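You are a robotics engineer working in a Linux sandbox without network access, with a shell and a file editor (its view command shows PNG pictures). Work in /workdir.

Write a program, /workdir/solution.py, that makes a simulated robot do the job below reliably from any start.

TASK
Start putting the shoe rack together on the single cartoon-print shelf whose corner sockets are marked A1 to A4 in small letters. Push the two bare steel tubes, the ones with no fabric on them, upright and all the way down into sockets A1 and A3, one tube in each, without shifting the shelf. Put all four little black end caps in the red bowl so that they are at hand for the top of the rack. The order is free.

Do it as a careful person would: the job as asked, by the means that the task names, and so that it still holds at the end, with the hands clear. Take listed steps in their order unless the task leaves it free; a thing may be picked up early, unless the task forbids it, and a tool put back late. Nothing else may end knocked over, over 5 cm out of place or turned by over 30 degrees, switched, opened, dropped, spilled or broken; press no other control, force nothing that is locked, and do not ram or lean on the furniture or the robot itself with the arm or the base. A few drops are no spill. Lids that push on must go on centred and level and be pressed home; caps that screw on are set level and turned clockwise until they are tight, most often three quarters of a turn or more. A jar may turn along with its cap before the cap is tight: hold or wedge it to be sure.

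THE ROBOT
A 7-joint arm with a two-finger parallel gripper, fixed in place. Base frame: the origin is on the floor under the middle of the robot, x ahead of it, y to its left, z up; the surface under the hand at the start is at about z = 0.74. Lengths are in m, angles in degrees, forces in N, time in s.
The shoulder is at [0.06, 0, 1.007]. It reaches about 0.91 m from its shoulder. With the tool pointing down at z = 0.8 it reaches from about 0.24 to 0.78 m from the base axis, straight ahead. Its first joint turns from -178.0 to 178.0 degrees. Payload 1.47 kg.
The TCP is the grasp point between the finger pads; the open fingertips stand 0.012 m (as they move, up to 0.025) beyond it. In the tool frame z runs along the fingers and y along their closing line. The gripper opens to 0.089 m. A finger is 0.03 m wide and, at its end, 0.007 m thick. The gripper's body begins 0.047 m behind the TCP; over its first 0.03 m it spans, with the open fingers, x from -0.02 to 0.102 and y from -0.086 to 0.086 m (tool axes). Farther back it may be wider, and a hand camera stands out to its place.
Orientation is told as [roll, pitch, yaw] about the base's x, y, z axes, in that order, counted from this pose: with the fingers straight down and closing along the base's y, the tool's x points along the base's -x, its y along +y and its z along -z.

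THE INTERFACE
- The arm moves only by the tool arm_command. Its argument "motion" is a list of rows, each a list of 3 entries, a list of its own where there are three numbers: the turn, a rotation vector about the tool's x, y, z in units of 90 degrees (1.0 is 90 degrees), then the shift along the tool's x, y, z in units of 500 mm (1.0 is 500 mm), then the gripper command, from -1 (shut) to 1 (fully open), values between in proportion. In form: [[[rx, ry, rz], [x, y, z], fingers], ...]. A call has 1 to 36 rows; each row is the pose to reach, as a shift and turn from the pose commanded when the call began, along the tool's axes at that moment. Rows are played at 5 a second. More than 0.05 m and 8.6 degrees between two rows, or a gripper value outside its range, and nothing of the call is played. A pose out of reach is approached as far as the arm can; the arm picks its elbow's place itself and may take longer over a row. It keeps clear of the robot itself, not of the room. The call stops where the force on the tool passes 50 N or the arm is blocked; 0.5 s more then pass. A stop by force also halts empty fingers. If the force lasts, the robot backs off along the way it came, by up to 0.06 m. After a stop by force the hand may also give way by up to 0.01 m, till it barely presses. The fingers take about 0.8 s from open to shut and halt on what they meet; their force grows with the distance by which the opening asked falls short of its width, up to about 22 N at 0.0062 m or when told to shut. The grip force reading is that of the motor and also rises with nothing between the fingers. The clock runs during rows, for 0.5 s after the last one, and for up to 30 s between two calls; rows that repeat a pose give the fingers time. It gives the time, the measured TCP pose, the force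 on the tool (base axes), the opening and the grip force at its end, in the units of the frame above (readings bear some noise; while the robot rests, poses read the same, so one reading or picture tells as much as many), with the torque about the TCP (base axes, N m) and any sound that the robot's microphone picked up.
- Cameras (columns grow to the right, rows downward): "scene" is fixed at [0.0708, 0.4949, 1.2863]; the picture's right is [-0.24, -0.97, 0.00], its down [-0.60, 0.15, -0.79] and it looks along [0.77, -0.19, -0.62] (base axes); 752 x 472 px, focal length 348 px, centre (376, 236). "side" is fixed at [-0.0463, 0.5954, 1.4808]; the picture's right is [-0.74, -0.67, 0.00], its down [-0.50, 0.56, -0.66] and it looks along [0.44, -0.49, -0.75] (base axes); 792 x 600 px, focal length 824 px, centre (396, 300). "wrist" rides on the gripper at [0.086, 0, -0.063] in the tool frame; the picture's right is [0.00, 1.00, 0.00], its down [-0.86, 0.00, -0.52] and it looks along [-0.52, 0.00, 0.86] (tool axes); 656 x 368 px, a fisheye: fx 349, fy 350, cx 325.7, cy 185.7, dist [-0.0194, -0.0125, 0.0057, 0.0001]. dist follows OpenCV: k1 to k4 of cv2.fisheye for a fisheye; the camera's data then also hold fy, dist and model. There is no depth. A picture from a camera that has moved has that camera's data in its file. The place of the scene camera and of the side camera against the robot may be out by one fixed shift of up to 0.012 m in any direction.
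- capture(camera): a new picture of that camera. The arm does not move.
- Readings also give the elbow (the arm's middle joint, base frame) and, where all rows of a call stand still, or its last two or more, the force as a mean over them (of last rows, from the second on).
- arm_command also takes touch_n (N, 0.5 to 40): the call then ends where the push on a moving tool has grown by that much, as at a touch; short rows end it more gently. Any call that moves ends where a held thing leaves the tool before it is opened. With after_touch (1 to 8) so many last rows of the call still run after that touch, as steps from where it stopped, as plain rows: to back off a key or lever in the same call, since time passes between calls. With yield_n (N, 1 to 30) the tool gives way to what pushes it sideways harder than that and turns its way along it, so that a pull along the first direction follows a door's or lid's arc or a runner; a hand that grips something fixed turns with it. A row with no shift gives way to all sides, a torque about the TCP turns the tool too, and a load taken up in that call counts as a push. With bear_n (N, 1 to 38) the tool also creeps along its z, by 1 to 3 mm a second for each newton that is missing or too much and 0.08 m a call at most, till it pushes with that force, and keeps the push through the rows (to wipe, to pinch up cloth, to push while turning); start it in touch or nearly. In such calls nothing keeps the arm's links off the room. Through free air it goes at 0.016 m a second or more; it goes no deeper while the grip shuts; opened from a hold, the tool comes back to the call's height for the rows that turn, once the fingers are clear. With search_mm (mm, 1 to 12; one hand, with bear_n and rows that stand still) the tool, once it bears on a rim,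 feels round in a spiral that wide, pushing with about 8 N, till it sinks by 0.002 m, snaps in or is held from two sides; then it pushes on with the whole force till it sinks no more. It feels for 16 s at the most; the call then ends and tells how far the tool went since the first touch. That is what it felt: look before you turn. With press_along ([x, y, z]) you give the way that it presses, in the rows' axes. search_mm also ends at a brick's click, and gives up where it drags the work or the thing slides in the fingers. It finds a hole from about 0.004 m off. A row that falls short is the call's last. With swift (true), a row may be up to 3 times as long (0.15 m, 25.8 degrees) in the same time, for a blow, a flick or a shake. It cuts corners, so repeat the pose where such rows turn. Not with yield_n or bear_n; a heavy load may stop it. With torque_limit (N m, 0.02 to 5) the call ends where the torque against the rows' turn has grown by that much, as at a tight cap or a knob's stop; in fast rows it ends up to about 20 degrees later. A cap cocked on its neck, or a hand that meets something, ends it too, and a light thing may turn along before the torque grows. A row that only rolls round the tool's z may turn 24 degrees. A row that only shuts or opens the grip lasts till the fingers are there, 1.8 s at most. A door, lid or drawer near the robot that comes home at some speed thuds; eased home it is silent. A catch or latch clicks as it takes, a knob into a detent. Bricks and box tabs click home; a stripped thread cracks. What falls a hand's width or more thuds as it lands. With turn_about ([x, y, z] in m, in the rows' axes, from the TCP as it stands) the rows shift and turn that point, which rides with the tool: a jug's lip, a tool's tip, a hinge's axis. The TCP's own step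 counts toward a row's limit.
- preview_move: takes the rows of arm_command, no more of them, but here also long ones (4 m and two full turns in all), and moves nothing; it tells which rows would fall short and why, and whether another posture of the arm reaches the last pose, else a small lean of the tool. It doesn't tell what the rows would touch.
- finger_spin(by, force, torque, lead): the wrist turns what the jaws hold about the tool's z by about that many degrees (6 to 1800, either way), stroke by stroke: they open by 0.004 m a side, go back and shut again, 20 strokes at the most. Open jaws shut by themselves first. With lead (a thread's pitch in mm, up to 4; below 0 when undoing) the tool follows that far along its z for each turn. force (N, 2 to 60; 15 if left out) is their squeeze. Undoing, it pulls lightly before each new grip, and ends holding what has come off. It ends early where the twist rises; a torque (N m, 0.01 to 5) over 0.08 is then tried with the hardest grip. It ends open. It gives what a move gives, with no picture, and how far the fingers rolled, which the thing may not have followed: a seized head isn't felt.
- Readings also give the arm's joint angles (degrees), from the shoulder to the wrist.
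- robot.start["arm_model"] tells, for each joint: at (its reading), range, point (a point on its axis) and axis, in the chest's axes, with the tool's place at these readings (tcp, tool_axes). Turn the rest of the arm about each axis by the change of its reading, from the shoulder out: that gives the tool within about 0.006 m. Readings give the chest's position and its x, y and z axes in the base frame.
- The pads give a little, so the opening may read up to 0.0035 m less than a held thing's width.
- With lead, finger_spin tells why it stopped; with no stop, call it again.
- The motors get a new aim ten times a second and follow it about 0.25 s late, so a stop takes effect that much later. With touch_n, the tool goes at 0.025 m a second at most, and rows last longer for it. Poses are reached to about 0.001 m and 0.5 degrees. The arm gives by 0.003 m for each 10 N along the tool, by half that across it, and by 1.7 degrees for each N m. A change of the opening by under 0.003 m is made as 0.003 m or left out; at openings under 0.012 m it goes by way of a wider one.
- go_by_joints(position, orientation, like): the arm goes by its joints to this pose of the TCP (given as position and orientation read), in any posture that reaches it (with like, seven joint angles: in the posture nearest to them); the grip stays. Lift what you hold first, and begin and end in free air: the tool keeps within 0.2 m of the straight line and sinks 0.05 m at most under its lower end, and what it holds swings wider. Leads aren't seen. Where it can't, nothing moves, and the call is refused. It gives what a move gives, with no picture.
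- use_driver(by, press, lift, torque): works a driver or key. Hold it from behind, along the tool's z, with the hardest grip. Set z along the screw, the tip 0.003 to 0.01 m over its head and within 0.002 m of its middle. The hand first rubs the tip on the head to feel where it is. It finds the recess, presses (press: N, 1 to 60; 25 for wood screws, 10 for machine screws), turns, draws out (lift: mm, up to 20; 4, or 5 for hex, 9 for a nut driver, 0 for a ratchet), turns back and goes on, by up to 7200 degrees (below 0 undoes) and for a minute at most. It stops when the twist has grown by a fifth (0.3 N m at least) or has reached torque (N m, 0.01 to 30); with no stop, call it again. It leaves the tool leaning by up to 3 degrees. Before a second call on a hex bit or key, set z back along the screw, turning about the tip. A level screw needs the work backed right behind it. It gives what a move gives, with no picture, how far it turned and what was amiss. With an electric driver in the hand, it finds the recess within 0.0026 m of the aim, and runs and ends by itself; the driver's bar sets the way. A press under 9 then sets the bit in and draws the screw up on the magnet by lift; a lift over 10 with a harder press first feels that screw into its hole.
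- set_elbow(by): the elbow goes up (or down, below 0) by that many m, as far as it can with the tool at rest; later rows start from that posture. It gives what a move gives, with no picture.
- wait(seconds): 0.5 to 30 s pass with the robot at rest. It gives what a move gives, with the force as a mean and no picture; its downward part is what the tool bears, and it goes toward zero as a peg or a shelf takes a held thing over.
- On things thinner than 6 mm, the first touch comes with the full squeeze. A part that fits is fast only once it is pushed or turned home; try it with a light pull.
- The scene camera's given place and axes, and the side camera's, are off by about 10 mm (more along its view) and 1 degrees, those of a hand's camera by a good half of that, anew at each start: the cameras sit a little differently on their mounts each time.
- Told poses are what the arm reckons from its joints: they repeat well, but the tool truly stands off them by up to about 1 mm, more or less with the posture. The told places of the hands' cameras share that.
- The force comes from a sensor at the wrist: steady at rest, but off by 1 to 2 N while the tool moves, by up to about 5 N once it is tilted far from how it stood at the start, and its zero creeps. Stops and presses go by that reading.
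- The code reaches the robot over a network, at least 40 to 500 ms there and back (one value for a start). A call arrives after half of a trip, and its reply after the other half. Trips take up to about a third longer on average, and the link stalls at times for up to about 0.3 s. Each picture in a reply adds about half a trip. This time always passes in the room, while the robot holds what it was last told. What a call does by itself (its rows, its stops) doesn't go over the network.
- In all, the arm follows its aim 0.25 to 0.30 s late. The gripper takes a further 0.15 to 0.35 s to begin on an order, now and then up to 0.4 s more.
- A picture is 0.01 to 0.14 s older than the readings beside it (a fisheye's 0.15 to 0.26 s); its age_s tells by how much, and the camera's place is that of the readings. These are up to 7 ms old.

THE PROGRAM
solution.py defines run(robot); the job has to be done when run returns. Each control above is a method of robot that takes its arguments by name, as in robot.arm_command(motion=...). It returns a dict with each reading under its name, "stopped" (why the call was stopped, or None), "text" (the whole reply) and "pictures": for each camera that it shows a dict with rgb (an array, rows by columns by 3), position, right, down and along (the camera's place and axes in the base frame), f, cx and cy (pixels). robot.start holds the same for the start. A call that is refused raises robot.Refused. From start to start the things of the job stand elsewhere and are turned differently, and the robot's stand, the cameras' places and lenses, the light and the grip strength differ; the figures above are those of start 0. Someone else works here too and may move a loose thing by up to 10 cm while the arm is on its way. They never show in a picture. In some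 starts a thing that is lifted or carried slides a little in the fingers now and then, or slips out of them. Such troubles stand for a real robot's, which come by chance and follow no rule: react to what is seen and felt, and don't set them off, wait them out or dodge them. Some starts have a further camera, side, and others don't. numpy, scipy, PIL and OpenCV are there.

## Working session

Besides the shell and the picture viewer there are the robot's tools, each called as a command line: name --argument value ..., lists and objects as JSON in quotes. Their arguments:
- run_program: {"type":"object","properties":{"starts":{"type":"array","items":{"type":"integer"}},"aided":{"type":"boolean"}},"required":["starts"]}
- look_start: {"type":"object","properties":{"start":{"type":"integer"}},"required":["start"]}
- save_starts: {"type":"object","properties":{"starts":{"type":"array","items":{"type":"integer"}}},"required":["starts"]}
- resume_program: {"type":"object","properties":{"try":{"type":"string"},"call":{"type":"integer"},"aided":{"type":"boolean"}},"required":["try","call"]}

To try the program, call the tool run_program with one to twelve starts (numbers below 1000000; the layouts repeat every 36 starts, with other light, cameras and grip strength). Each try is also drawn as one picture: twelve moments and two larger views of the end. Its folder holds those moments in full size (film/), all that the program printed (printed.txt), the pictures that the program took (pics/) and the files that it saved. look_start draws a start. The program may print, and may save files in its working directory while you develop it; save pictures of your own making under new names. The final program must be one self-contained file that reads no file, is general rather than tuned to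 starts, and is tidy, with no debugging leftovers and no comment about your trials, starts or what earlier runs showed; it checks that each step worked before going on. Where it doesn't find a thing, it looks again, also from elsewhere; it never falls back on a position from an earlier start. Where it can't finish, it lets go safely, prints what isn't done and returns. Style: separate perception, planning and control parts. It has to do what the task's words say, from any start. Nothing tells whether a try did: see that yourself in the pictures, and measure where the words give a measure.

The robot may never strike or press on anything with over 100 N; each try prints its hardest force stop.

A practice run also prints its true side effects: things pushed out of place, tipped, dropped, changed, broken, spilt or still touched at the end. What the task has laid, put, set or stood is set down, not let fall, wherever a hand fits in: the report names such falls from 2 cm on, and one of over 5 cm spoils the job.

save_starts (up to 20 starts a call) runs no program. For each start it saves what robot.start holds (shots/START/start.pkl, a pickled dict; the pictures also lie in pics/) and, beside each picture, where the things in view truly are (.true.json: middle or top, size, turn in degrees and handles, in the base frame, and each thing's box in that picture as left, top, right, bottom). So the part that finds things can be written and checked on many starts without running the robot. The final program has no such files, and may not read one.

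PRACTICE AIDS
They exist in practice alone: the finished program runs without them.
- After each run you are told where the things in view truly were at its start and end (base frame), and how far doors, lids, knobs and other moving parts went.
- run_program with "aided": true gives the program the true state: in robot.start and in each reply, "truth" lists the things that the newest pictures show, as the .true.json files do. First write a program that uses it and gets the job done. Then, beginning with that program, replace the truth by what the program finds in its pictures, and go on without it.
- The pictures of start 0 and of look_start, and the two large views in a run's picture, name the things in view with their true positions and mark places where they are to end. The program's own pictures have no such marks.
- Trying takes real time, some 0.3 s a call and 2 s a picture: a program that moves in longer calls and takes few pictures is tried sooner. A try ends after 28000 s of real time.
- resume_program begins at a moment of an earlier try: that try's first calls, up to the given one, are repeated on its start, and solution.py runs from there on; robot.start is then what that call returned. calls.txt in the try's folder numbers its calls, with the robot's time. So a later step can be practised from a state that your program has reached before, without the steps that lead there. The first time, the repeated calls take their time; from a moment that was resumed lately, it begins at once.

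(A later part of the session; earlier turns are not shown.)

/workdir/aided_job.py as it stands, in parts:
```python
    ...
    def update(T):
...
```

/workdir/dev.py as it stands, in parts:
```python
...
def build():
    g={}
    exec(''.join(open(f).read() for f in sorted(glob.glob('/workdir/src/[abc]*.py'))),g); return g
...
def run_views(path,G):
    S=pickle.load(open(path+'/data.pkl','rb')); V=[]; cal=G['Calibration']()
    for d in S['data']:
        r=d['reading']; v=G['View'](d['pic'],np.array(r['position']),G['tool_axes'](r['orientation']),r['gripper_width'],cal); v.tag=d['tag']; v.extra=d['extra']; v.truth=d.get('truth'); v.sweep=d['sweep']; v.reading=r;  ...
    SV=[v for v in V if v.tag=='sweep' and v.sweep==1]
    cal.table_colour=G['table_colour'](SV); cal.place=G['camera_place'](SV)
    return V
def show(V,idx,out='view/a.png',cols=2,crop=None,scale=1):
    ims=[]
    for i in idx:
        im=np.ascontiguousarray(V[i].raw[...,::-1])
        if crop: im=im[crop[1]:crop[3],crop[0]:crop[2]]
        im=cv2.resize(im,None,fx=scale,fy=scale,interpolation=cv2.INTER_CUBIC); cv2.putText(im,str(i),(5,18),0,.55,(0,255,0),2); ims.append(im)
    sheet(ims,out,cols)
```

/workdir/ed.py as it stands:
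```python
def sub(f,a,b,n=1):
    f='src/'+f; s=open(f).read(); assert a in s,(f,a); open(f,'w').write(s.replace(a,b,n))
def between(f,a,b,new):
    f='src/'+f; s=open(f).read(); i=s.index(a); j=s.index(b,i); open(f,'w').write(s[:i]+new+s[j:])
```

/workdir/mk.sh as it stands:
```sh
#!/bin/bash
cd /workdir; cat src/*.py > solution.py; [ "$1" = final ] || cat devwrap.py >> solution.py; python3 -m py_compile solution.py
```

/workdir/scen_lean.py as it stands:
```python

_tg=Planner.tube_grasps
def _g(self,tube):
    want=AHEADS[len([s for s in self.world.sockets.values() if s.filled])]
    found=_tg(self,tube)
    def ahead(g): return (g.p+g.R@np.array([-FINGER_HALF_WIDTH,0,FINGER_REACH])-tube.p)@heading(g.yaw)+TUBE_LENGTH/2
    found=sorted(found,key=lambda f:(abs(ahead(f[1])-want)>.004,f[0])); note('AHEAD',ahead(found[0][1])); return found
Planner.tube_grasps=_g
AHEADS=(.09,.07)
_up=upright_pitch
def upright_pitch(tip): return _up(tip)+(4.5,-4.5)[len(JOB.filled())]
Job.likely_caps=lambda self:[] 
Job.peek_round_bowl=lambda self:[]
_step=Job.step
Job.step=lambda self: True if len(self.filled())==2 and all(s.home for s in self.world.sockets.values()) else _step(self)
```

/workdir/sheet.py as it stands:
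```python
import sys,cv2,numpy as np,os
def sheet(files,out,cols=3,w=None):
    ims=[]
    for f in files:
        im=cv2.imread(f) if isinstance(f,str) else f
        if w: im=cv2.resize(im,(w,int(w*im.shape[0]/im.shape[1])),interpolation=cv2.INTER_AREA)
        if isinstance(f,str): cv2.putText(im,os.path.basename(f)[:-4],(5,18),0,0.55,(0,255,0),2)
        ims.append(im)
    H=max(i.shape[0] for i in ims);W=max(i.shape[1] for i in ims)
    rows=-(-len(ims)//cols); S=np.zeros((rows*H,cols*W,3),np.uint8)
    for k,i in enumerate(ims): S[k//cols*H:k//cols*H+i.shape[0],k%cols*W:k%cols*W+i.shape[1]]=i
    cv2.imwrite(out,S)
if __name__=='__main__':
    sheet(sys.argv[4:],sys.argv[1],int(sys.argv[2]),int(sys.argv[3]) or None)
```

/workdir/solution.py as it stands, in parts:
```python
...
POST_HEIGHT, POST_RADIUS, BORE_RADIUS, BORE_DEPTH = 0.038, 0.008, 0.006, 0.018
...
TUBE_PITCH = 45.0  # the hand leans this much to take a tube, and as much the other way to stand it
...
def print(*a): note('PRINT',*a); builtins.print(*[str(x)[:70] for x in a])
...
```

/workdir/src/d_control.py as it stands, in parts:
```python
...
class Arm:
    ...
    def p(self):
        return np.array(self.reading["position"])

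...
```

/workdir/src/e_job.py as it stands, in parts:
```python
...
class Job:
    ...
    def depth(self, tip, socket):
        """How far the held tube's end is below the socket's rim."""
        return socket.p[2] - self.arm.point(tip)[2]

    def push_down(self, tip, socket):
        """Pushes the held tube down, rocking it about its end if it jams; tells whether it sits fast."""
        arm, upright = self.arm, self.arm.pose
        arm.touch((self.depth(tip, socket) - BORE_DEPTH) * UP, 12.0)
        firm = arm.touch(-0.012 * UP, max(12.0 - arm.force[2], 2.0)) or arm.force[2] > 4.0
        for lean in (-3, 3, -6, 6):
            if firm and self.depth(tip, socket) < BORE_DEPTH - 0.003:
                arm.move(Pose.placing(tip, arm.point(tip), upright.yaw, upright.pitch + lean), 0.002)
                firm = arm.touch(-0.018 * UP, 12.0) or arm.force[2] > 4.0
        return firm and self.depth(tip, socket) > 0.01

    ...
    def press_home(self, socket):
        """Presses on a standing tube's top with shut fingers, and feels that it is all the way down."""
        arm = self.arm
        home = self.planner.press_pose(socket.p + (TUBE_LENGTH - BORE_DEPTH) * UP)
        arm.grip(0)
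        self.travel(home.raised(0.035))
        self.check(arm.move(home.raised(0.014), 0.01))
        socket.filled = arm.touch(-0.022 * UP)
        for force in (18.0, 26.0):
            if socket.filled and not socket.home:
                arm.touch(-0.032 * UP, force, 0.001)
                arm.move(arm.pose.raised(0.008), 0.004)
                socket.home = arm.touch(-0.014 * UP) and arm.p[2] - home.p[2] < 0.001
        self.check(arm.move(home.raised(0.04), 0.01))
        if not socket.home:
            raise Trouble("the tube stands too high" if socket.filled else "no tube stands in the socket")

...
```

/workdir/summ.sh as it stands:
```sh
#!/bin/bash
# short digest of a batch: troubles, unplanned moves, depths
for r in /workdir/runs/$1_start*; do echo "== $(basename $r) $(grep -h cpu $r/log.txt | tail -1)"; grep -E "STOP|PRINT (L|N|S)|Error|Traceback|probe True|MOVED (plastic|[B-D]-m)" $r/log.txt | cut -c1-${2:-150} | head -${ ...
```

```bash
cd /workdir; grep -hE "point_at_level|sight_tip" runs/038_start*/log.txt runs/035_start54/log.txt | cut -c1-170; cat > _a.py <<'E'
from dev import *
G=build(); globals().update(G)
V=run_views('runs/038_start90',G); show(V,[25,26,27,28],crop=(200,0,460,260),scale=2,cols=2)
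E
python3 _a.py
```

```text
[146 v19] sight_tip 0.7142 [333.8  46.9] [332.8  43.9]
[153 v20] point_at_level [ 63.9   0.6 102.7] -39.4813 c [ 6.6  0.1 43.3] true c [ 8.8 -0.2 42. ] tilt 86 foot 0.778
[229 v27] sight_tip 0.5963 [332.1 120.1] [333.6 118.3]
[237 v28] point_at_level [35.2 -0.5 75.6] -47.0350 c [-20.6   0.1  14.8] true c [-20.3  -0.4  13.9] tilt 96 foot 0.777
[152 v19] sight_tip 0.6008 [332.4  74.6] [330.4  71.8]
[160 v20] point_at_level [50.2  0.9 86.8] -40.2123 c [-7.8  0.1 28.2] true c [-6.3 -0.4 27.3] tilt 86 foot 0.778
[258 v27] sight_tip 0.6252 [331.8 115.2] [330.3 114.2]
[267 v28] point_at_level [36.6  0.6 72.8] -49.4094 c [-21.6  -0.1  14.4] true c [-20.1  -0.   12.6] tilt 95 foot 0.778
[147 v17] sight_tip 0.6190 [315.7  82.6] [313.2  80.4]
[155 v18] point_at_level [50.6  1.1 85.8] -40.8774 c [-8.1  0.1 27.8] true c [-6.7 -0.  27. ] tilt 87 foot 0.778
[351 v34] sight_tip 0.6208 [312.6 127.1] [312.6 122.4]
[360 v35] point_at_level [35.6 -0.  71. ] -49.8945 c [-23.1   0.   13. ] true c [-21.8   0.2  11.7] tilt 96 foot 0.777
[147 v19] sight_tip 0.6483 [322.1  76.6] [328.6  81.4]
[154 v20] point_at_level [53.6 -2.9 87. ] -41.6418 c [-5.9 -0.3 29.8] true c [-5.1 -0.1 29.4] tilt 87 foot 0.778
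[253 v27] sight_tip 0.6341 [329.7 120.8] [328.7 122.3]
[261 v28] point_at_level [39.7  0.4 67.3] -54.4367 c [-23.4  -0.1  14.2] true c [-22.    0.3  13.3] tilt 96 foot 0.777
[150 v19] sight_tip 0.6810 [328.5  54.6] [328.   46.4]
[157 v20] point_at_level [ 61.1   0.3 104.6] -41.5141 c [ 6.4  0.1 42.8] true c [ 7.2  0.6 42.5] tilt 93 foot 0.778
[756 v92] sight_tip 0.6207 [329. 147.] [328.  150.5]
[764 v93] point_at_level [31.9  0.4 64.5] -45.9047 c [-27.3  -0.1   7.1] true c [-25.3  -0.1   5.7] tilt 90 foot 0.778
[782 v97] sight_tip 0.6031 [328.9 142.5] [329.  147.1]
[790 v98] point_at_level [35.2  0.3 61.5] -50.0309 c [-28.   -0.1   8.6] true c [-23.7  -0.    4.5] tilt 91 foot 0.778
```

View /workdir/view/a.png

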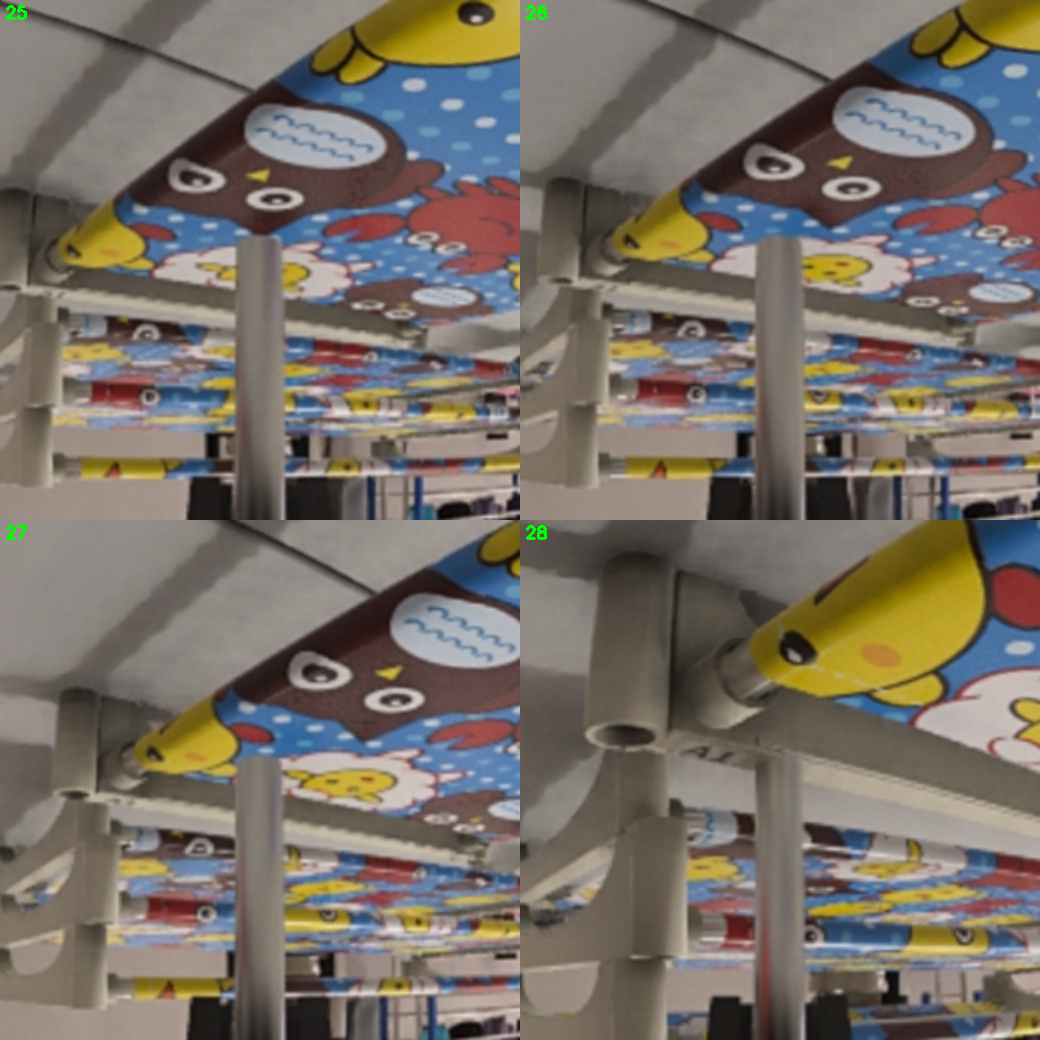

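```bash
cd /workdir; python3 - <<'E'
from ed import *
sub('e_job.py','''        for lean in (-3, 3, -6, 6):
            if firm and self.depth(tip, socket) < BORE_DEPTH - 0.003:
''','''        likelier = 1 if upright.pitch < -TUBE_PITCH - 2 else -1
        for lean in likelier * np.array([3, 6, -3, -6]):
            if firm and self.depth(tip, socket) < BORE_DEPTH - 0.002:
''')
E
./mk.sh; cat scen_lean.py >> solution.py
```

```text
(no output)
```

run_program --starts '[126,217,185]' --aided true

```text
start 126: the program ran to its end; ended at 301 s after 185 calls; force stops 0; side effects: none; picture: runs/039_start126/film.png
truly, at the start (base frame, m): short steel tube middle [0.509, 0.244, 0.745], turned -95.0 degrees; socket marked A1 top [0.62, -0.016, 0.76], turned 5.0 degrees; short steel tube middle [0.367, 0.062, 0.745], turned 8.0 degrees; socket marked A3 top [0.583, 0.406, 0.76], turned 5.0 degrees; end cap middle [0.398, 0.385, 0.748], turned -107.0 degrees; plastic bowl middle [0.42, -0.05, 0.764], turned -90.0 degrees; end cap middle [0.268, 0.374, 0.748], turned -20.0 degrees; end cap middle [0.471, 0.489, 0.748], turned 83.0 degrees; end cap middle [0.306, 0.437, 0.748], turned -35.0 degrees
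truly, at the end (base frame, m): short steel tube middle [0.619, -0.015, 0.842], turned 0.0 degrees; socket marked A1 top [0.619, -0.015, 0.76], turned 5.0 degrees; short steel tube middle [0.582, 0.407, 0.842], turned -149.0 degrees; socket marked A3 top [0.582, 0.407, 0.76], turned 5.0 degrees; end cap middle [0.398, 0.385, 0.748], turned -107.0 degrees; plastic bowl middle [0.42, -0.05, 0.764], turned -90.0 degrees; end cap middle [0.268, 0.374, 0.748], turned -20.0 degrees; end cap middle [0.471, 0.489, 0.748], turned 83.0 degrees; end cap middle [0.306, 0.437, 0.748], turned -35.0 degrees; A-marked shoe rack shelf middle [0.714, 0.206, 0.759], turned 5.0 degrees; B-marked shoe rack shelf middle [0.886, -0.165, 0.835], turned -82.0 degrees; C-marked shoe rack shelf middle [0.884, -0.15, 0.797], turned -82.0 degrees; D-marked shoe rack shelf middle [0.886, -0.165, 0.759], turned -82.0 degrees
Done: the tubes stand in A1 and A3 and the caps are in the bowl.

start 217: the program ran to its end; ended at 308 s after 173 calls; force stops 0; side effects: none; picture: runs/039_start217/film.png
truly, at the start (base frame, m): short steel tube middle [0.375, 0.34, 0.745], turned 55.0 degrees; socket marked A1 top [0.626, 0.392, 0.76], turned 50.0 degrees; short steel tube middle [0.346, 0.174, 0.745], turned 133.0 degrees; socket marked A3 top [0.302, 0.664, 0.76], turned 50.0 degrees; end cap middle [0.261, 0.471, 0.748], turned 133.0 degrees; plastic bowl middle [0.63, 0.195, 0.764], turned -180.0 degrees; end cap middle [0.234, 0.36, 0.748], turned -106.0 degrees; end cap middle [0.315, 0.569, 0.748], turned 113.0 degrees; end cap middle [0.216, 0.488, 0.748], turned -48.0 degrees
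truly, at the end (base frame, m): short steel tube middle [0.627, 0.395, 0.842], turned 22.0 degrees; socket marked A1 top [0.626, 0.395, 0.76], turned 50.0 degrees; short steel tube middle [0.303, 0.667, 0.842], turned 78.0 degrees; socket marked A3 top [0.303, 0.667, 0.76], turned 50.0 degrees; end cap middle [0.261, 0.471, 0.748], turned 133.0 degrees; plastic bowl middle [0.63, 0.195, 0.764], turned -180.0 degrees; end cap middle [0.234, 0.36, 0.748], turned -106.0 degrees; end cap middle [0.315, 0.569, 0.748], turned 113.0 degrees; end cap middle [0.216, 0.488, 0.748], turned -48.0 degrees; A-marked shoe rack shelf middle [0.538, 0.618, 0.759], turned 50.0 degrees; B-marked shoe rack shelf middle [0.92, 0.475, 0.835], turned -37.0 degrees; C-marked shoe rack shelf middle [0.908, 0.484, 0.797], turned -37.0 degrees; D-marked shoe rack shelf middle [0.92, 0.475, 0.759], turned -37.0 degrees
Done: the tubes stand in A1 and A3 and the caps are in the bowl.

start 185: the program ran to its end; ended at 271 s after 168 calls; force stops 0; side effects: none; picture: runs/039_start185/film.png
truly, at the start (base frame, m): short steel tube middle [0.49, 0.371, 0.745], turned 135.0 degrees; socket marked A1 top [0.697, 0.321, 0.76], turned 50.0 degrees; short steel tube middle [0.436, 0.214, 0.745], turned 72.0 degrees; socket marked A3 top [0.373, 0.593, 0.76], turned 50.0 degrees; end cap middle [0.356, 0.384, 0.748], turned -95.0 degrees; plastic bowl middle [0.594, 0.161, 0.764], turned 101.0 degrees; end cap middle [0.172, 0.349, 0.748], turned -125.0 degrees; end cap middle [0.254, 0.528, 0.748], turned 40.0 degrees; end cap middle [0.163, 0.492, 0.748], turned -19.0 degrees
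truly, at the end (base frame, m): short steel tube middle [0.695, 0.323, 0.842], turned 85.0 degrees; socket marked A1 top [0.695, 0.323, 0.76], turned 50.0 degrees; short steel tube middle [0.371, 0.595, 0.842], turned 51.0 degrees; socket marked A3 top [0.371, 0.595, 0.76], turned 50.0 degrees; end cap middle [0.356, 0.384, 0.748], turned -95.0 degrees; plastic bowl middle [0.594, 0.161, 0.764], turned 101.0 degrees; end cap middle [0.172, 0.349, 0.748], turned -125.0 degrees; end cap middle [0.254, 0.528, 0.748], turned 40.0 degrees; end cap middle [0.163, 0.492, 0.748], turned -19.0 degrees; A-marked shoe rack shelf middle [0.606, 0.546, 0.759], turned 50.0 degrees; B-marked shoe rack shelf middle [0.991, 0.404, 0.835], turned -37.0 degrees; C-marked shoe rack shelf middle [0.979, 0.413, 0.797], turned -37.0 degrees; D-marked shoe rack shelf middle [0.991, 0.404, 0.759], turned -37.0 degrees
Done: the tubes stand in A1 and A3 and the caps are in the bowl.
```

```bash
cd /workdir; for r in runs/039_start*; do echo == $r; grep -E "PUSH|touch 12|MOVED A|PRINT|AHEAD|HOME" $r/log.txt | awk '/AHEAD/{p=1} p' | cut -c1-110; done
```

```text
== runs/039_start126
[109 v13] AHEAD 0.0900
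[167 v21] touch 12.0000 False from 0.8735 to 0.8667 F [-0.9, -0.3, 8.2] w 0.0099
[172 v21] touch 12.0000 True from 0.8649 to 0.8616 F [-0.2, 0.0, 2.3] w 0.0099
[172 v21] PUSH True depth 16.1 pitch -42.9000
[178 v21] HOME 0.9500 0
[202 v21] AHEAD 0.0700
[267 v29] touch 12.0000 False from 0.8490 to 0.8408 F [-1.1, -0.1, 8.1] w 0.0099
[267 v29] MOVED A-marked  [714. 207. 759.] call 168 arm_command [601.3   7.7 838.5]
[272 v29] touch 12.0000 True from 0.8408 to 0.8383 F [-1.1, 0.8, 2.4] w 0.0099
[272 v29] PUSH True depth 17.3 pitch -45.9000
[278 v29] HOME 0.9500 0
[301 v29] PRINT Done: the tubes stand in A1 and A3 and the caps are in the bowl.
== runs/039_start185
[89 v11] AHEAD 0.0900
[144 v19] touch 12.0000 False from 0.8707 to 0.8632 F [-1.5, 0.3, 8.8] w 0.0100
[149 v19] touch 12.0000 True from 0.8618 to 0.8574 F [-1.2, -0.1, 2.8] w 0.0100
[149 v19] PUSH True depth 17.0 pitch -44.0000
[155 v19] HOME 0.9500 0
[178 v19] AHEAD 0.0700
[241 v27] touch 12.0000 False from 0.8487 to 0.8411 F [-0.3, -0.1, 5.9] w 0.0100
[243 v27] PUSH True depth 16.3 pitch -51.0000
[243 v27] MOVED A-marked  [606. 546. 759.] call 154 arm_command [670.6 328.  836.4]
[249 v27] HOME 0.9496 -10
[271 v27] PRINT Done: the tubes stand in A1 and A3 and the caps are in the bowl.
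== runs/039_start217
[96 v11] AHEAD 0.0900
[173 v19] touch 12.0000 False from 0.8696 to 0.8623 F [0.6, 0.2, 6.4] w 0.0100
[179 v19] touch 12.0000 True from 0.8601 to 0.8568 F [0.1, -0.1, 0.3] w 0.0100
[179 v19] PUSH True depth 16.1 pitch -44.6000
[186 v19] HOME 0.9496 -10
[195 v19] MOVED A-marked  [538. 617. 759.] call 113 arm_command [304.6 667.5 949.1]
[206 v19] AHEAD 0.0700
[274 v27] touch 12.0000 False from 0.8509 to 0.8441 F [-0.6, -0.1, 7.1] w 0.0100
[280 v27] touch 12.0000 True from 0.8426 to 0.8402 F [-0.5, 0.1, 0.2] w 0.0100
[280 v27] PUSH True depth 17.0 pitch -48.4000
[288 v27] HOME 0.9496 -10
[308 v27] PRINT Done: the tubes stand in A1 and A3 and the caps are in the bowl.
```

```bash
cd /workdir; rm -rf src_v5; cp -r src src_v5; ./mk.sh
```

```text
(no output)
```

run_program --starts '[162,55,56,57,58,59,253,189]' --aided true

```text
start 162: the program ran to its end; ended at 452 s after 296 calls; force stops 0; side effects: none; picture: runs/040_start162/film.png
truly, at the start (base frame, m): short steel tube middle [0.509, 0.244, 0.745], turned -95.0 degrees; socket marked A1 top [0.62, -0.016, 0.76], turned 5.0 degrees; short steel tube middle [0.367, 0.062, 0.745], turned 8.0 degrees; socket marked A3 top [0.583, 0.406, 0.76], turned 5.0 degrees; end cap middle [0.398, 0.385, 0.748], turned -107.0 degrees; plastic bowl middle [0.42, -0.05, 0.764], turned -90.0 degrees; end cap middle [0.268, 0.374, 0.748], turned -20.0 degrees; end cap middle [0.471, 0.489, 0.748], turned 83.0 degrees; end cap middle [0.306, 0.437, 0.748], turned -35.0 degrees
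truly, at the end (base frame, m): short steel tube middle [0.62, -0.014, 0.842], turned 9.0 degrees; socket marked A1 top [0.619, -0.014, 0.76], turned 5.0 degrees; short steel tube middle [0.581, 0.407, 0.842], turned -95.0 degrees; socket marked A3 top [0.581, 0.407, 0.76], turned 5.0 degrees; end cap middle [0.404, -0.035, 0.752], turned -116.0 degrees; plastic bowl middle [0.42, -0.05, 0.764], turned -90.0 degrees; end cap middle [0.433, -0.037, 0.752], turned -90.0 degrees; end cap middle [0.433, -0.063, 0.752], turned 23.0 degrees; end cap middle [0.404, -0.064, 0.752], turned -105.0 degrees; A-marked shoe rack shelf middle [0.713, 0.206, 0.759], turned 5.0 degrees
Done: the tubes stand in A1 and A3 and the caps are in the bowl.

start 55: the program ran to its end; ended at 440 s after 295 calls; force stops 0; side effects: none; picture: runs/040_start55/film.png
truly, at the start (base frame, m): short steel tube middle [0.362, 0.253, 0.745], turned 120.0 degrees; socket marked A1 top [0.62, 0.034, 0.76], turned 5.0 degrees; short steel tube middle [0.327, 0.1, 0.745], turned 1.0 degrees; socket marked A3 top [0.583, 0.456, 0.76], turned 5.0 degrees; end cap middle [0.499, 0.403, 0.748], turned 86.0 degrees; plastic bowl middle [0.455, -0.034, 0.764], turned 136.0 degrees; end cap middle [0.404, 0.378, 0.748], turned 24.0 degrees; end cap middle [0.432, 0.46, 0.748], turned -58.0 degrees; end cap middle [0.277, 0.419, 0.748], turned 146.0 degrees
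truly, at the end (base frame, m): short steel tube middle [0.621, 0.036, 0.842], turned 5.0 degrees; socket marked A1 top [0.62, 0.036, 0.76], turned 5.0 degrees; short steel tube middle [0.584, 0.458, 0.842], turned -100.0 degrees; socket marked A3 top [0.584, 0.458, 0.76], turned 5.0 degrees; end cap middle [0.441, -0.048, 0.752], turned 36.0 degrees; plastic bowl middle [0.455, -0.034, 0.764], turned 136.0 degrees; end cap middle [0.47, -0.049, 0.752], turned -55.0 degrees; end cap middle [0.441, -0.02, 0.752], turned -108.0 degrees; end cap middle [0.47, -0.02, 0.752], turned 76.0 degrees; A-marked shoe rack shelf middle [0.716, 0.257, 0.759], turned 5.0 degrees; B-marked shoe rack shelf middle [0.886, -0.115, 0.835], turned -82.0 degrees; C-marked shoe rack shelf middle [0.884, -0.1, 0.797], turned -82.0 degrees; D-marked shoe rack shelf middle [0.886, -0.115, 0.759], turned -82.0 degrees
Done: the tubes stand in A1 and A3 and the caps are in the bowl.

start 56: the program ran to its end; ended at 470 s after 300 calls; force stops 0; side effects: none; picture: runs/040_start56/film.png
truly, at the start (base frame, m): short steel tube middle [0.428, 0.059, 0.745], turned -133.0 degrees; socket marked A1 top [0.62, 0.034, 0.76], turned 5.0 degrees; short steel tube middle [0.289, 0.018, 0.745], turned -97.0 degrees; socket marked A3 top [0.583, 0.456, 0.76], turned 5.0 degrees; end cap middle [0.459, 0.292, 0.748], turned 172.0 degrees; plastic bowl middle [0.45, -0.098, 0.764], turned 85.0 degrees; end cap middle [0.397, 0.342, 0.748], turned -38.0 degrees; end cap middle [0.52, 0.38, 0.748], turned -112.0 degrees; end cap middle [0.412, 0.453, 0.748], turned 45.0 degrees
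truly, at the end (base frame, m): short steel tube middle [0.618, 0.035, 0.842], turned -164.0 degrees; socket marked A1 top [0.618, 0.035, 0.76], turned 5.0 degrees; short steel tube middle [0.583, 0.457, 0.842], turned -134.0 degrees; socket marked A3 top [0.583, 0.457, 0.76], turned 5.0 degrees; end cap middle [0.436, -0.086, 0.752], turned -178.0 degrees; plastic bowl middle [0.45, -0.098, 0.764], turned 85.0 degrees; end cap middle [0.463, -0.086, 0.752], turned -97.0 degrees; end cap middle [0.436, -0.113, 0.752], turned -162.0 degrees; end cap middle [0.465, -0.111, 0.752], turned -26.0 degrees; B-marked shoe rack shelf middle [0.886, -0.115, 0.835], turned -82.0 degrees; C-marked shoe rack shelf middle [0.884, -0.1, 0.797], turned -82.0 degrees; A-marked shoe rack shelf middle [0.714, 0.256, 0.759], turned 5.0 degrees; D-marked shoe rack shelf middle [0.886, -0.115, 0.759], turned -82.0 degrees; empty fabric panel middle [0.7, -0.408, 0.744], its own corners [[0.595, -0.32, 0.74], [0.566, -0.43, 0.741], [0.805, -0.49, 0.74], [0.834, -0.381, 0.74]], 100% lying open
Done: the tubes stand in A1 and A3 and the caps are in the bowl.

start 57: the program ran to its end; ended at 595 s after 307 calls; force stops 0; side effects: none; picture: runs/040_start57/film.png
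truly, at the start (base frame, m): short steel tube middle [0.417, 0.281, 0.745], turned -63.0 degrees; socket marked A1 top [0.57, 0.034, 0.76], turned 5.0 degrees; short steel tube middle [0.345, 0.156, 0.745], turned 2.0 degrees; socket marked A3 top [0.533, 0.456, 0.76], turned 5.0 degrees; end cap middle [0.3, 0.35, 0.748], turned 138.0 degrees; plastic bowl middle [0.337, -0.002, 0.764], turned 65.0 degrees; end cap middle [0.244, 0.305, 0.748], turned -166.0 degrees; end cap middle [0.375, 0.391, 0.748], turned 18.0 degrees; end cap middle [0.222, 0.438, 0.748], turned -112.0 degrees
truly, at the end (base frame, m): short steel tube middle [0.569, 0.035, 0.842], turned 11.0 degrees; socket marked A1 top [0.569, 0.035, 0.76], turned 5.0 degrees; short steel tube middle [0.533, 0.457, 0.842], turned -125.0 degrees; socket marked A3 top [0.533, 0.457, 0.76], turned 5.0 degrees; end cap middle [0.324, -0.016, 0.752], turned 88.0 degrees; plastic bowl middle [0.337, -0.002, 0.764], turned 65.0 degrees; end cap middle [0.353, -0.016, 0.752], turned 113.0 degrees; end cap middle [0.322, 0.014, 0.752], turned -22.0 degrees; end cap middle [0.351, 0.014, 0.752], turned -172.0 degrees; A-marked shoe rack shelf middle [0.664, 0.256, 0.759], turned 5.0 degrees
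Done: the tubes stand in A1 and A3 and the caps are in the bowl.

start 58: the program ran to its end; ended at 452 s after 294 calls; force stops 0; side effects: none; picture: runs/040_start58/film.png
truly, at the start (base frame, m): short steel tube middle [0.466, 0.136, 0.745], turned 17.0 degrees; socket marked A1 top [0.62, -0.016, 0.76], turned 5.0 degrees; short steel tube middle [0.309, 0.231, 0.745], turned 87.0 degrees; socket marked A3 top [0.583, 0.406, 0.76], turned 5.0 degrees; end cap middle [0.522, 0.283, 0.748], turned -17.0 degrees; plastic bowl middle [0.448, -0.046, 0.764], turned 71.0 degrees; end cap middle [0.346, 0.249, 0.748], turned -6.0 degrees; end cap middle [0.429, 0.386, 0.748], turned 168.0 degrees; end cap middle [0.34, 0.366, 0.748], turned 56.0 degrees
truly, at the end (base frame, m): short steel tube middle [0.62, -0.017, 0.842], turned 3.0 degrees; socket marked A1 top [0.619, -0.017, 0.76], turned 5.0 degrees; short steel tube middle [0.583, 0.405, 0.842], turned 39.0 degrees; socket marked A3 top [0.583, 0.404, 0.76], turned 5.0 degrees; end cap middle [0.462, -0.032, 0.752], turned -56.0 degrees; plastic bowl middle [0.448, -0.046, 0.764], turned 71.0 degrees; end cap middle [0.433, -0.032, 0.752], turned -87.0 degrees; end cap middle [0.464, -0.058, 0.752], turned 118.0 degrees; end cap middle [0.435, -0.06, 0.752], turned -3.0 degrees; A-marked shoe rack shelf middle [0.715, 0.204, 0.759], turned 5.0 degrees; C-marked shoe rack shelf middle [0.884, -0.15, 0.797], turned -82.0 degrees; B-marked shoe rack shelf middle [0.886, -0.165, 0.835], turned -82.0 degrees; D-marked shoe rack shelf middle [0.886, -0.165, 0.759], turned -82.0 degrees
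Done: the tubes stand in A1 and A3 and the caps are in the bowl.

start 59: the program ran to its end; ended at 440 s after 290 calls; force stops 0; side effects: none; picture: runs/040_start59/film.png
truly, at the start (base frame, m): short steel tube middle [0.411, 0.428, 0.745], turned 174.0 degrees; socket marked A1 top [0.57, 0.084, 0.76], turned 5.0 degrees; short steel tube middle [0.228, 0.321, 0.745], turned 96.0 degrees; socket marked A3 top [0.533, 0.506, 0.76], turned 5.0 degrees; end cap middle [0.381, 0.379, 0.748], turned -23.0 degrees; plastic bowl middle [0.415, 0.105, 0.764], turned -124.0 degrees; end cap middle [0.318, 0.354, 0.748], turned -106.0 degrees; end cap middle [0.386, 0.571, 0.748], turned -19.0 degrees; end cap middle [0.24, 0.443, 0.748], turned 39.0 degrees
truly, at the end (base frame, m): short steel tube middle [0.568, 0.086, 0.842], turned 24.0 degrees; socket marked A1 top [0.568, 0.086, 0.76], turned 5.0 degrees; short steel tube middle [0.531, 0.507, 0.842], turned 69.0 degrees; socket marked A3 top [0.531, 0.507, 0.76], turned 5.0 degrees; end cap middle [0.428, 0.119, 0.752], turned -53.0 degrees; plastic bowl middle [0.415, 0.105, 0.764], turned -124.0 degrees; end cap middle [0.4, 0.12, 0.752], turned -146.0 degrees; end cap middle [0.428, 0.092, 0.752], turned -59.0 degrees; end cap middle [0.399, 0.092, 0.752], turned -11.0 degrees; A-marked shoe rack shelf middle [0.663, 0.307, 0.759], turned 5.0 degrees
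Done: the tubes stand in A1 and A3 and the caps are in the bowl.

start 253: the program ran to its end; ended at 629 s after 337 calls; force stops 0; side effects: none; picture: runs/040_start253/film.png
truly, at the start (base frame, m): short steel tube middle [0.375, 0.34, 0.745], turned 55.0 degrees; socket marked A1 top [0.626, 0.392, 0.76], turned 50.0 degrees; short steel tube middle [0.346, 0.174, 0.745], turned 133.0 degrees; socket marked A3 top [0.302, 0.664, 0.76], turned 50.0 degrees; end cap middle [0.261, 0.471, 0.748], turned 133.0 degrees; plastic bowl middle [0.63, 0.195, 0.764], turned -180.0 degrees; end cap middle [0.234, 0.36, 0.748], turned -106.0 degrees; end cap middle [0.315, 0.569, 0.748], turned 113.0 degrees; end cap middle [0.216, 0.488, 0.748], turned -48.0 degrees
truly, at the end (base frame, m): short steel tube middle [0.627, 0.392, 0.842], turned 19.0 degrees; socket marked A1 top [0.626, 0.391, 0.76], turned 50.0 degrees; short steel tube middle [0.301, 0.662, 0.842], turned 92.0 degrees; socket marked A3 top [0.301, 0.662, 0.76], turned 50.0 degrees; end cap middle [0.617, 0.18, 0.752], turned 83.0 degrees; plastic bowl middle [0.63, 0.195, 0.764], turned -180.0 degrees; end cap middle [0.646, 0.181, 0.752], turned 153.0 degrees; end cap middle [0.646, 0.209, 0.752], turned 63.0 degrees; end cap middle [0.617, 0.208, 0.752], turned -99.0 degrees; empty fabric panel middle [0.996, 0.136, 0.744], its own corners [[0.859, 0.124, 0.74], [0.917, 0.026, 0.741], [1.128, 0.153, 0.74], [1.07, 0.25, 0.74]], 100% lying open; B-marked shoe rack shelf middle [0.92, 0.475, 0.835], turned -37.0 degrees; C-marked shoe rack shelf middle [0.908, 0.484, 0.797], turned -37.0 degrees; D-marked shoe rack shelf middle [0.92, 0.475, 0.759], turned -37.0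 degrees
Looking again, as no cap shows at its place.
Done: the tubes stand in A1 and A3 and the caps are in the bowl.

start 189: the program ran to its end; ended at 470 s after 296 calls; force stops 0; side effects: none; picture: runs/040_start189/film.png
truly, at the start (base frame, m): short steel tube middle [0.498, 0.292, 0.745], turned -115.0 degrees; socket marked A1 top [0.62, 0.034, 0.76], turned 5.0 degrees; short steel tube middle [0.339, 0.154, 0.745], turned 175.0 degrees; socket marked A3 top [0.583, 0.456, 0.76], turned 5.0 degrees; end cap middle [0.413, 0.337, 0.748], turned 71.0 degrees; plastic bowl middle [0.513, -0.093, 0.764], turned -119.0 degrees; end cap middle [0.306, 0.317, 0.748], turned 179.0 degrees; end cap middle [0.431, 0.418, 0.748], turned -101.0 degrees; end cap middle [0.327, 0.406, 0.748], turned -68.0 degrees; A-marked shoe rack shelf middle [0.715, 0.255, 0.759], turned 5.0 degrees
truly, at the end (base frame, m): short steel tube middle [0.618, 0.034, 0.842], turned -173.0 degrees; socket marked A1 top [0.618, 0.034, 0.76], turned 5.0 degrees; short steel tube middle [0.582, 0.455, 0.842], turned -133.0 degrees; socket marked A3 top [0.581, 0.455, 0.76], turned 5.0 degrees; end cap middle [0.498, -0.077, 0.752], turned 80.0 degrees; plastic bowl middle [0.513, -0.093, 0.764], turned -119.0 degrees; end cap middle [0.527, -0.078, 0.752], turned 119.0 degrees; end cap middle [0.498, -0.107, 0.752], turned -161.0 degrees; end cap middle [0.527, -0.106, 0.752], turned -137.0 degrees; B-marked shoe rack shelf middle [0.886, -0.115, 0.835], turned -82.0 degrees; C-marked shoe rack shelf middle [0.884, -0.1, 0.797], turned -82.0 degrees; D-marked shoe rack shelf middle [0.886, -0.115, 0.759], turned -82.0 degrees; A-marked shoe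 rack shelf middle [0.713, 0.254, 0.759], turned 5.0 degrees; empty fabric panel middle [0.7, -0.408, 0.744], its own corners [[0.595, -0.32, 0.74], [0.566, -0.43, 0.741], [0.805, -0.49, 0.74], [0.834, -0.38, 0.74]], 100% lying open
Done: the tubes stand in A1 and A3 and the caps are in the bowl.
```

```bash
cd /workdir; ./summ.sh 040; for r in runs/040_start*; do echo -n "$r "; grep -E "PUSH" $r/log.txt | awk '{printf "d%s p%s  ",$6,$8}'; awk '/HOME/{h=$4} /touch 2.0000/ && /w 0.0000/ && h{printf "%.1f ",($9-h)*1000}' $r/log.txt; echo; done
```

```text
== 040_start162 [452 v46] cpu 45.3226

== 040_start189 [470 v46] cpu 43.6427

== 040_start253 [629 v55] cpu 58.4316
[113 v12] PRINT Looking again, as no cap shows at its place.

== 040_start55 [440 v46] cpu 46.5551

== 040_start56 [470 v46] cpu 45.4545

== 040_start57 [594 v50] cpu 45.1813

== 040_start58 [451 v46] cpu 44.9585

== 040_start59 [440 v46] cpu 44.6477

runs/040_start162 d18.3 p-46.2000  d18.2 p-46.4000  -1.0 -1.1 -1.1 -0.7 
runs/040_start189 d17.9 p-45.4000  d18.3 p-45.1000  0.0 0.2 -0.7 -0.6 
runs/040_start253 d17.7 p-46.2000  d17.9 p-45.7000  0.3 0.4 0.0 -0.2 
runs/040_start55 d20.3 p-42.0000  d17.9 p-45.5000  -0.5 -0.8 0.0 -0.9 
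runs/040_start56 d17.8 p-43.9000  d18.4 p-44.7000  0.5 0.6 -0.2 -0.1 
runs/040_start57 d17.7 p-43.0000  d18.0 p-41.9000  -0.8 -1.2 -1.1 -1.1 
runs/040_start58 d16.9 p-44.6000  d17.4 p-44.6000  1.1 -0.4 0.4 -0.2 
runs/040_start59 d18.1 p-46.4000  d18.1 p-45.6000  -0.7 -0.5 -0.3 -0.1 
```

```bash
cd /workdir; python3 - <<'E'
from ed import *
sub('e_job.py','arm.p[2] - home.p[2] < 0.001','arm.p[2] - home.p[2] < 0.0015')
E
sed -n 1,22p runs/040_start57/log.txt | cut -c1-200; echo; sed -n 1,24p runs/040_start253/log.txt | cut -c1-200
```

```text
[65 v8] camera_place [ 85.8  -0.6 -64.8]
[80 v9] locate_socket 0.8871 [-0.3  2.1  0. ] err [ 0.7 -0.3]
[80 v9] read_mark A1
[89 v10] locate_socket 0.9161 [7.5 1.5 0. ] err [ 1.2 -1.2]
[89 v10] read_mark A3
[98 v11] locate_bowl [-3.  0.  0.] err [ 0.2 -1.6]
[98 v11] caps_in_bowl 0 
[98 v11] likeliest [(0.99, [302, 351]), (0.99, [376, 391]), (0.99, [246, 305]), (0.7, [224, 439]), (0.33, [526, -427]), (0.3, [208, 207])]
[98 v11] likeliest [(0.75, [416, 277]), (0.74, [344, 153]), (0.47, [394, 323]), (0.39, [502, 219]), (0.39, [502, 389]), (0.39, [502, 199])]
[130 v12] locate_tube 0.5478 [-1.1  2.1  0. ] 0.0000 err [-1.9 -1.5]
[130 v12] locate_tube 0.4912 [-3.3  0.3  0. ] 0.0000 err [-4.1 -3.3]
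[139 v13] locate_tube 0.3625 [0.9 2.2 0. ] 2.0000 err [ 0.2 -0.4]
[139 v13] locate_tube 0.3098 [3.2 2.  0. ] 1.0000 err [ 2.4 -0.6]
[149 v14] locate_cap [-2. -1.  0.] err [ 0.2 -0.6]
[154 v15] locate_cap [-1.  0.  0.] err [-0.8 -0.6]
[160 v15] touch 2.0000 True from 0.7858 to 0.7643 F [0.4, -0.3, 1.1] w 0.0343
[176 v16] locate_bowl [0. 3. 0.] err [0.2 1.4]
[176 v16] caps_in_bowl 0 
[183 v16] touch 2.0000 True from 0.7977 to 0.7730 F [0.1, -0.1, 0.9] w 0.0105
[184 v17] locate_bowl [ 0.  -1.5  0. ] err [ 0.2 -0.1]
[187 v17] MOVED end cap [352. -16. 752.] call 91 arm_command [351.2 -14.8 838.1]
[197 v18] locate_cap [-2. -2.  0.] err [ 0.2 -0.6]

[45 v6] camera_place [ 84.8   1.2 -65.8]
[58 v7] locate_socket 0.9132 [0.9 1.2 0. ] err [-0.7  0.4]
[58 v7] read_mark A1
[65 v8] locate_socket 0.9104 [1.5 0.3 0. ] err [-0.9  0.1]
[65 v8] read_mark A3
[74 v9] locate_bowl [ 1.5 -1.5  0. ] err [-0.2  0.3]
[74 v9] caps_in_bowl 0 
[74 v9] likeliest [(0.99, [259, 471]), (0.98, [233, 359]), (0.98, [213, 487]), (0.95, [311, 567]), (0.29, [-37, 347]), (0.29, [141, 355])]
[74 v9] likeliest [(0.61, [351, 177]), (0.55, [373, 339]), (0.41, [525, 391]), (0.4, [443, 473]), (0.36, [187, 319]), (0.36, [383, 141])]
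[100 v10] locate_tube 0.3850 [-4.6 -2.2  0. ] -0.5000 err [0.6 0.6]
[100 v10] locate_tube 0.2927 [  1.7 -13.6   0. ] 0.0000 err [  7.  -10.8]
[105 v11] locate_tube 0.4972 [1.2 0.4 0. ] 0.0000 err [-0.6 -0.8]
[105 v11] locate_tube 0.4492 [1.3 3.  0. ] 0.0000 err [-0.4  1.8]
[110 v11] MOVED end cap [284. 367. 748.] call 56 go_by_joints [233.5 359.2 829. ]
[111 v11] MOVED end cap [311. 371. 748.] call 57 wait [233.7 358.4 829.6]
[113 v12] locate_cap None
[113 v12] PRINT Looking again, as no cap shows at its place.
[164 v19] camera_place [ 84.8   1.2 -65.8]
[175 v20] locate_bowl [3. 0. 0.] err [-0.6  1. ]
[175 v20] caps_in_bowl 0 
[175 v20] likeliest [(0.99, [258, 471]), (0.99, [308, 371]), (0.99, [212, 487]), (0.89, [312, 567]), (0.41, [122, 739]), (0.33, [-64, 317])]
[175 v20] likeliest [(0.67, [374, 341]), (0.6, [348, 179]), (0.42, [542, 373]), (0.42, [158, 761]), (0.4, [438, 477]), (0.39, [380, 529])]
[195 v21] locate_tube 0.4422 [ 0.1 -2.3  0. ] 0.0000 err [-0.5 -1.3]
[195 v21] locate_tube 0.4394 [-0.7  0.2  0. ] 0.0000 err [-1.3  1.1]
```

```bash
cd /workdir; ./mk.sh final; awk 'length>120{print FILENAME": "FNR}' solution.py; python3 -m pyflakes solution.py 2>&1 | head; python3 - <<'E'
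import ast,re
s=open('/workdir/solution.py').read(); t=ast.parse(s)
names=set()
for n in ast.walk(t):
    if isinstance(n,(ast.FunctionDef,ast.ClassDef)): names.add(n.name)
for n in t.body:
    if isinstance(n,ast.Assign):
        for x in ast.walk(n.targets[0]):
            if isinstance(x,ast.Name): names.add(x.id)
    if isinstance(n,ast.ClassDef):
        for m in n.body:
            if isinstance(m,ast.Assign):
                for x in ast.walk(m.targets[0]):
                    if isinstance(x,ast.Name): names.add(x.id)
            if isinstance(m,ast.AnnAssign): names.add(m.target.id)
print('used once:',[n for n in names if len(re.findall(r'\b'+n+r'\b',s))<2])
print('triple blank:',[s[:m.start()].count('\n') for m in re.finditer(r'\n{4,}',s)])
print('header gaps:',[len(m.group(1))-1 for m in re.finditer(r'(\n+)# -{20,}\n# [A-Z]',s)])
print(len(s.splitlines()),'lines'); print(re.findall(r'open\(|pickle|truth|note\(|imwrite|trial|start \d',s))
E
grep -n "#" solution.py | cut -c1-130 | tail -22
```

```text
python3.13: No module named pyflakes
used once: []
triple blank: [1028]
header gaps: [2, 1, 2, 3]
1576 lines
[]
169:# Perception
170:# ------------------------------------------------------------------------------------------------
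175:    place: np.ndarray = field(default_factory=CAMERA.copy)  # in the tool frame
549:# ------------------------------------------------------------------------------------------------
550:# Planning
551:# ------------------------------------------------------------------------------------------------
558:    ROLL = np.radians(155.0)  # up to here the last joint is well clear of its stops
917:# ------------------------------------------------------------------------------------------------
918:# Control
919:# ------------------------------------------------------------------------------------------------
1033:# ------------------------------------------------------------------------------------------------
1034:# The job
1035:# ------------------------------------------------------------------------------------------------
1041:    LIKELY_CAP, SURE_CAP, SURE_TUBE = 0.42, 0.9, 0.29  # scores of finds
1052:        self.bowl_shift = np.zeros(3)  # how far the hand has slid the bowl
1053:        self.letdowns = []  # places where a thing was sought in vain
1054:        self.source = None  # where the held thing was taken: (pose, balls that cover it)
1056:    # Looking and getting about
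1250:    # Taking hold and letting go
1281:    # Caps
1378:    # Tubes
1503:    # The whole
```

```bash
cd /workdir; python3 - <<'E'
import glob,re
fs=sorted(glob.glob('src/*.py'))
for i,f in enumerate(fs):
    s=open(f).read().strip('\n')+'\n'
    if i: s='\n\n'+s
    open(f,'w').write(s)
E
./mk.sh final; python3 - <<'E'
import re
s=open('/workdir/solution.py').read()
print([s[:m.start()].count('\n') for m in re.finditer(r'\n{4,}',s)],[len(m.group(1))-1 for m in re.finditer(r'(\n+)# -{20,}\n# [A-Z]',s)], repr(s[-60:]))
E
./mk.sh
```

```text
[] [2, 2, 2, 2] 'lf.undone()) + ".")\n\n\ndef run(robot):\n    Job(robot).work()\n'
```

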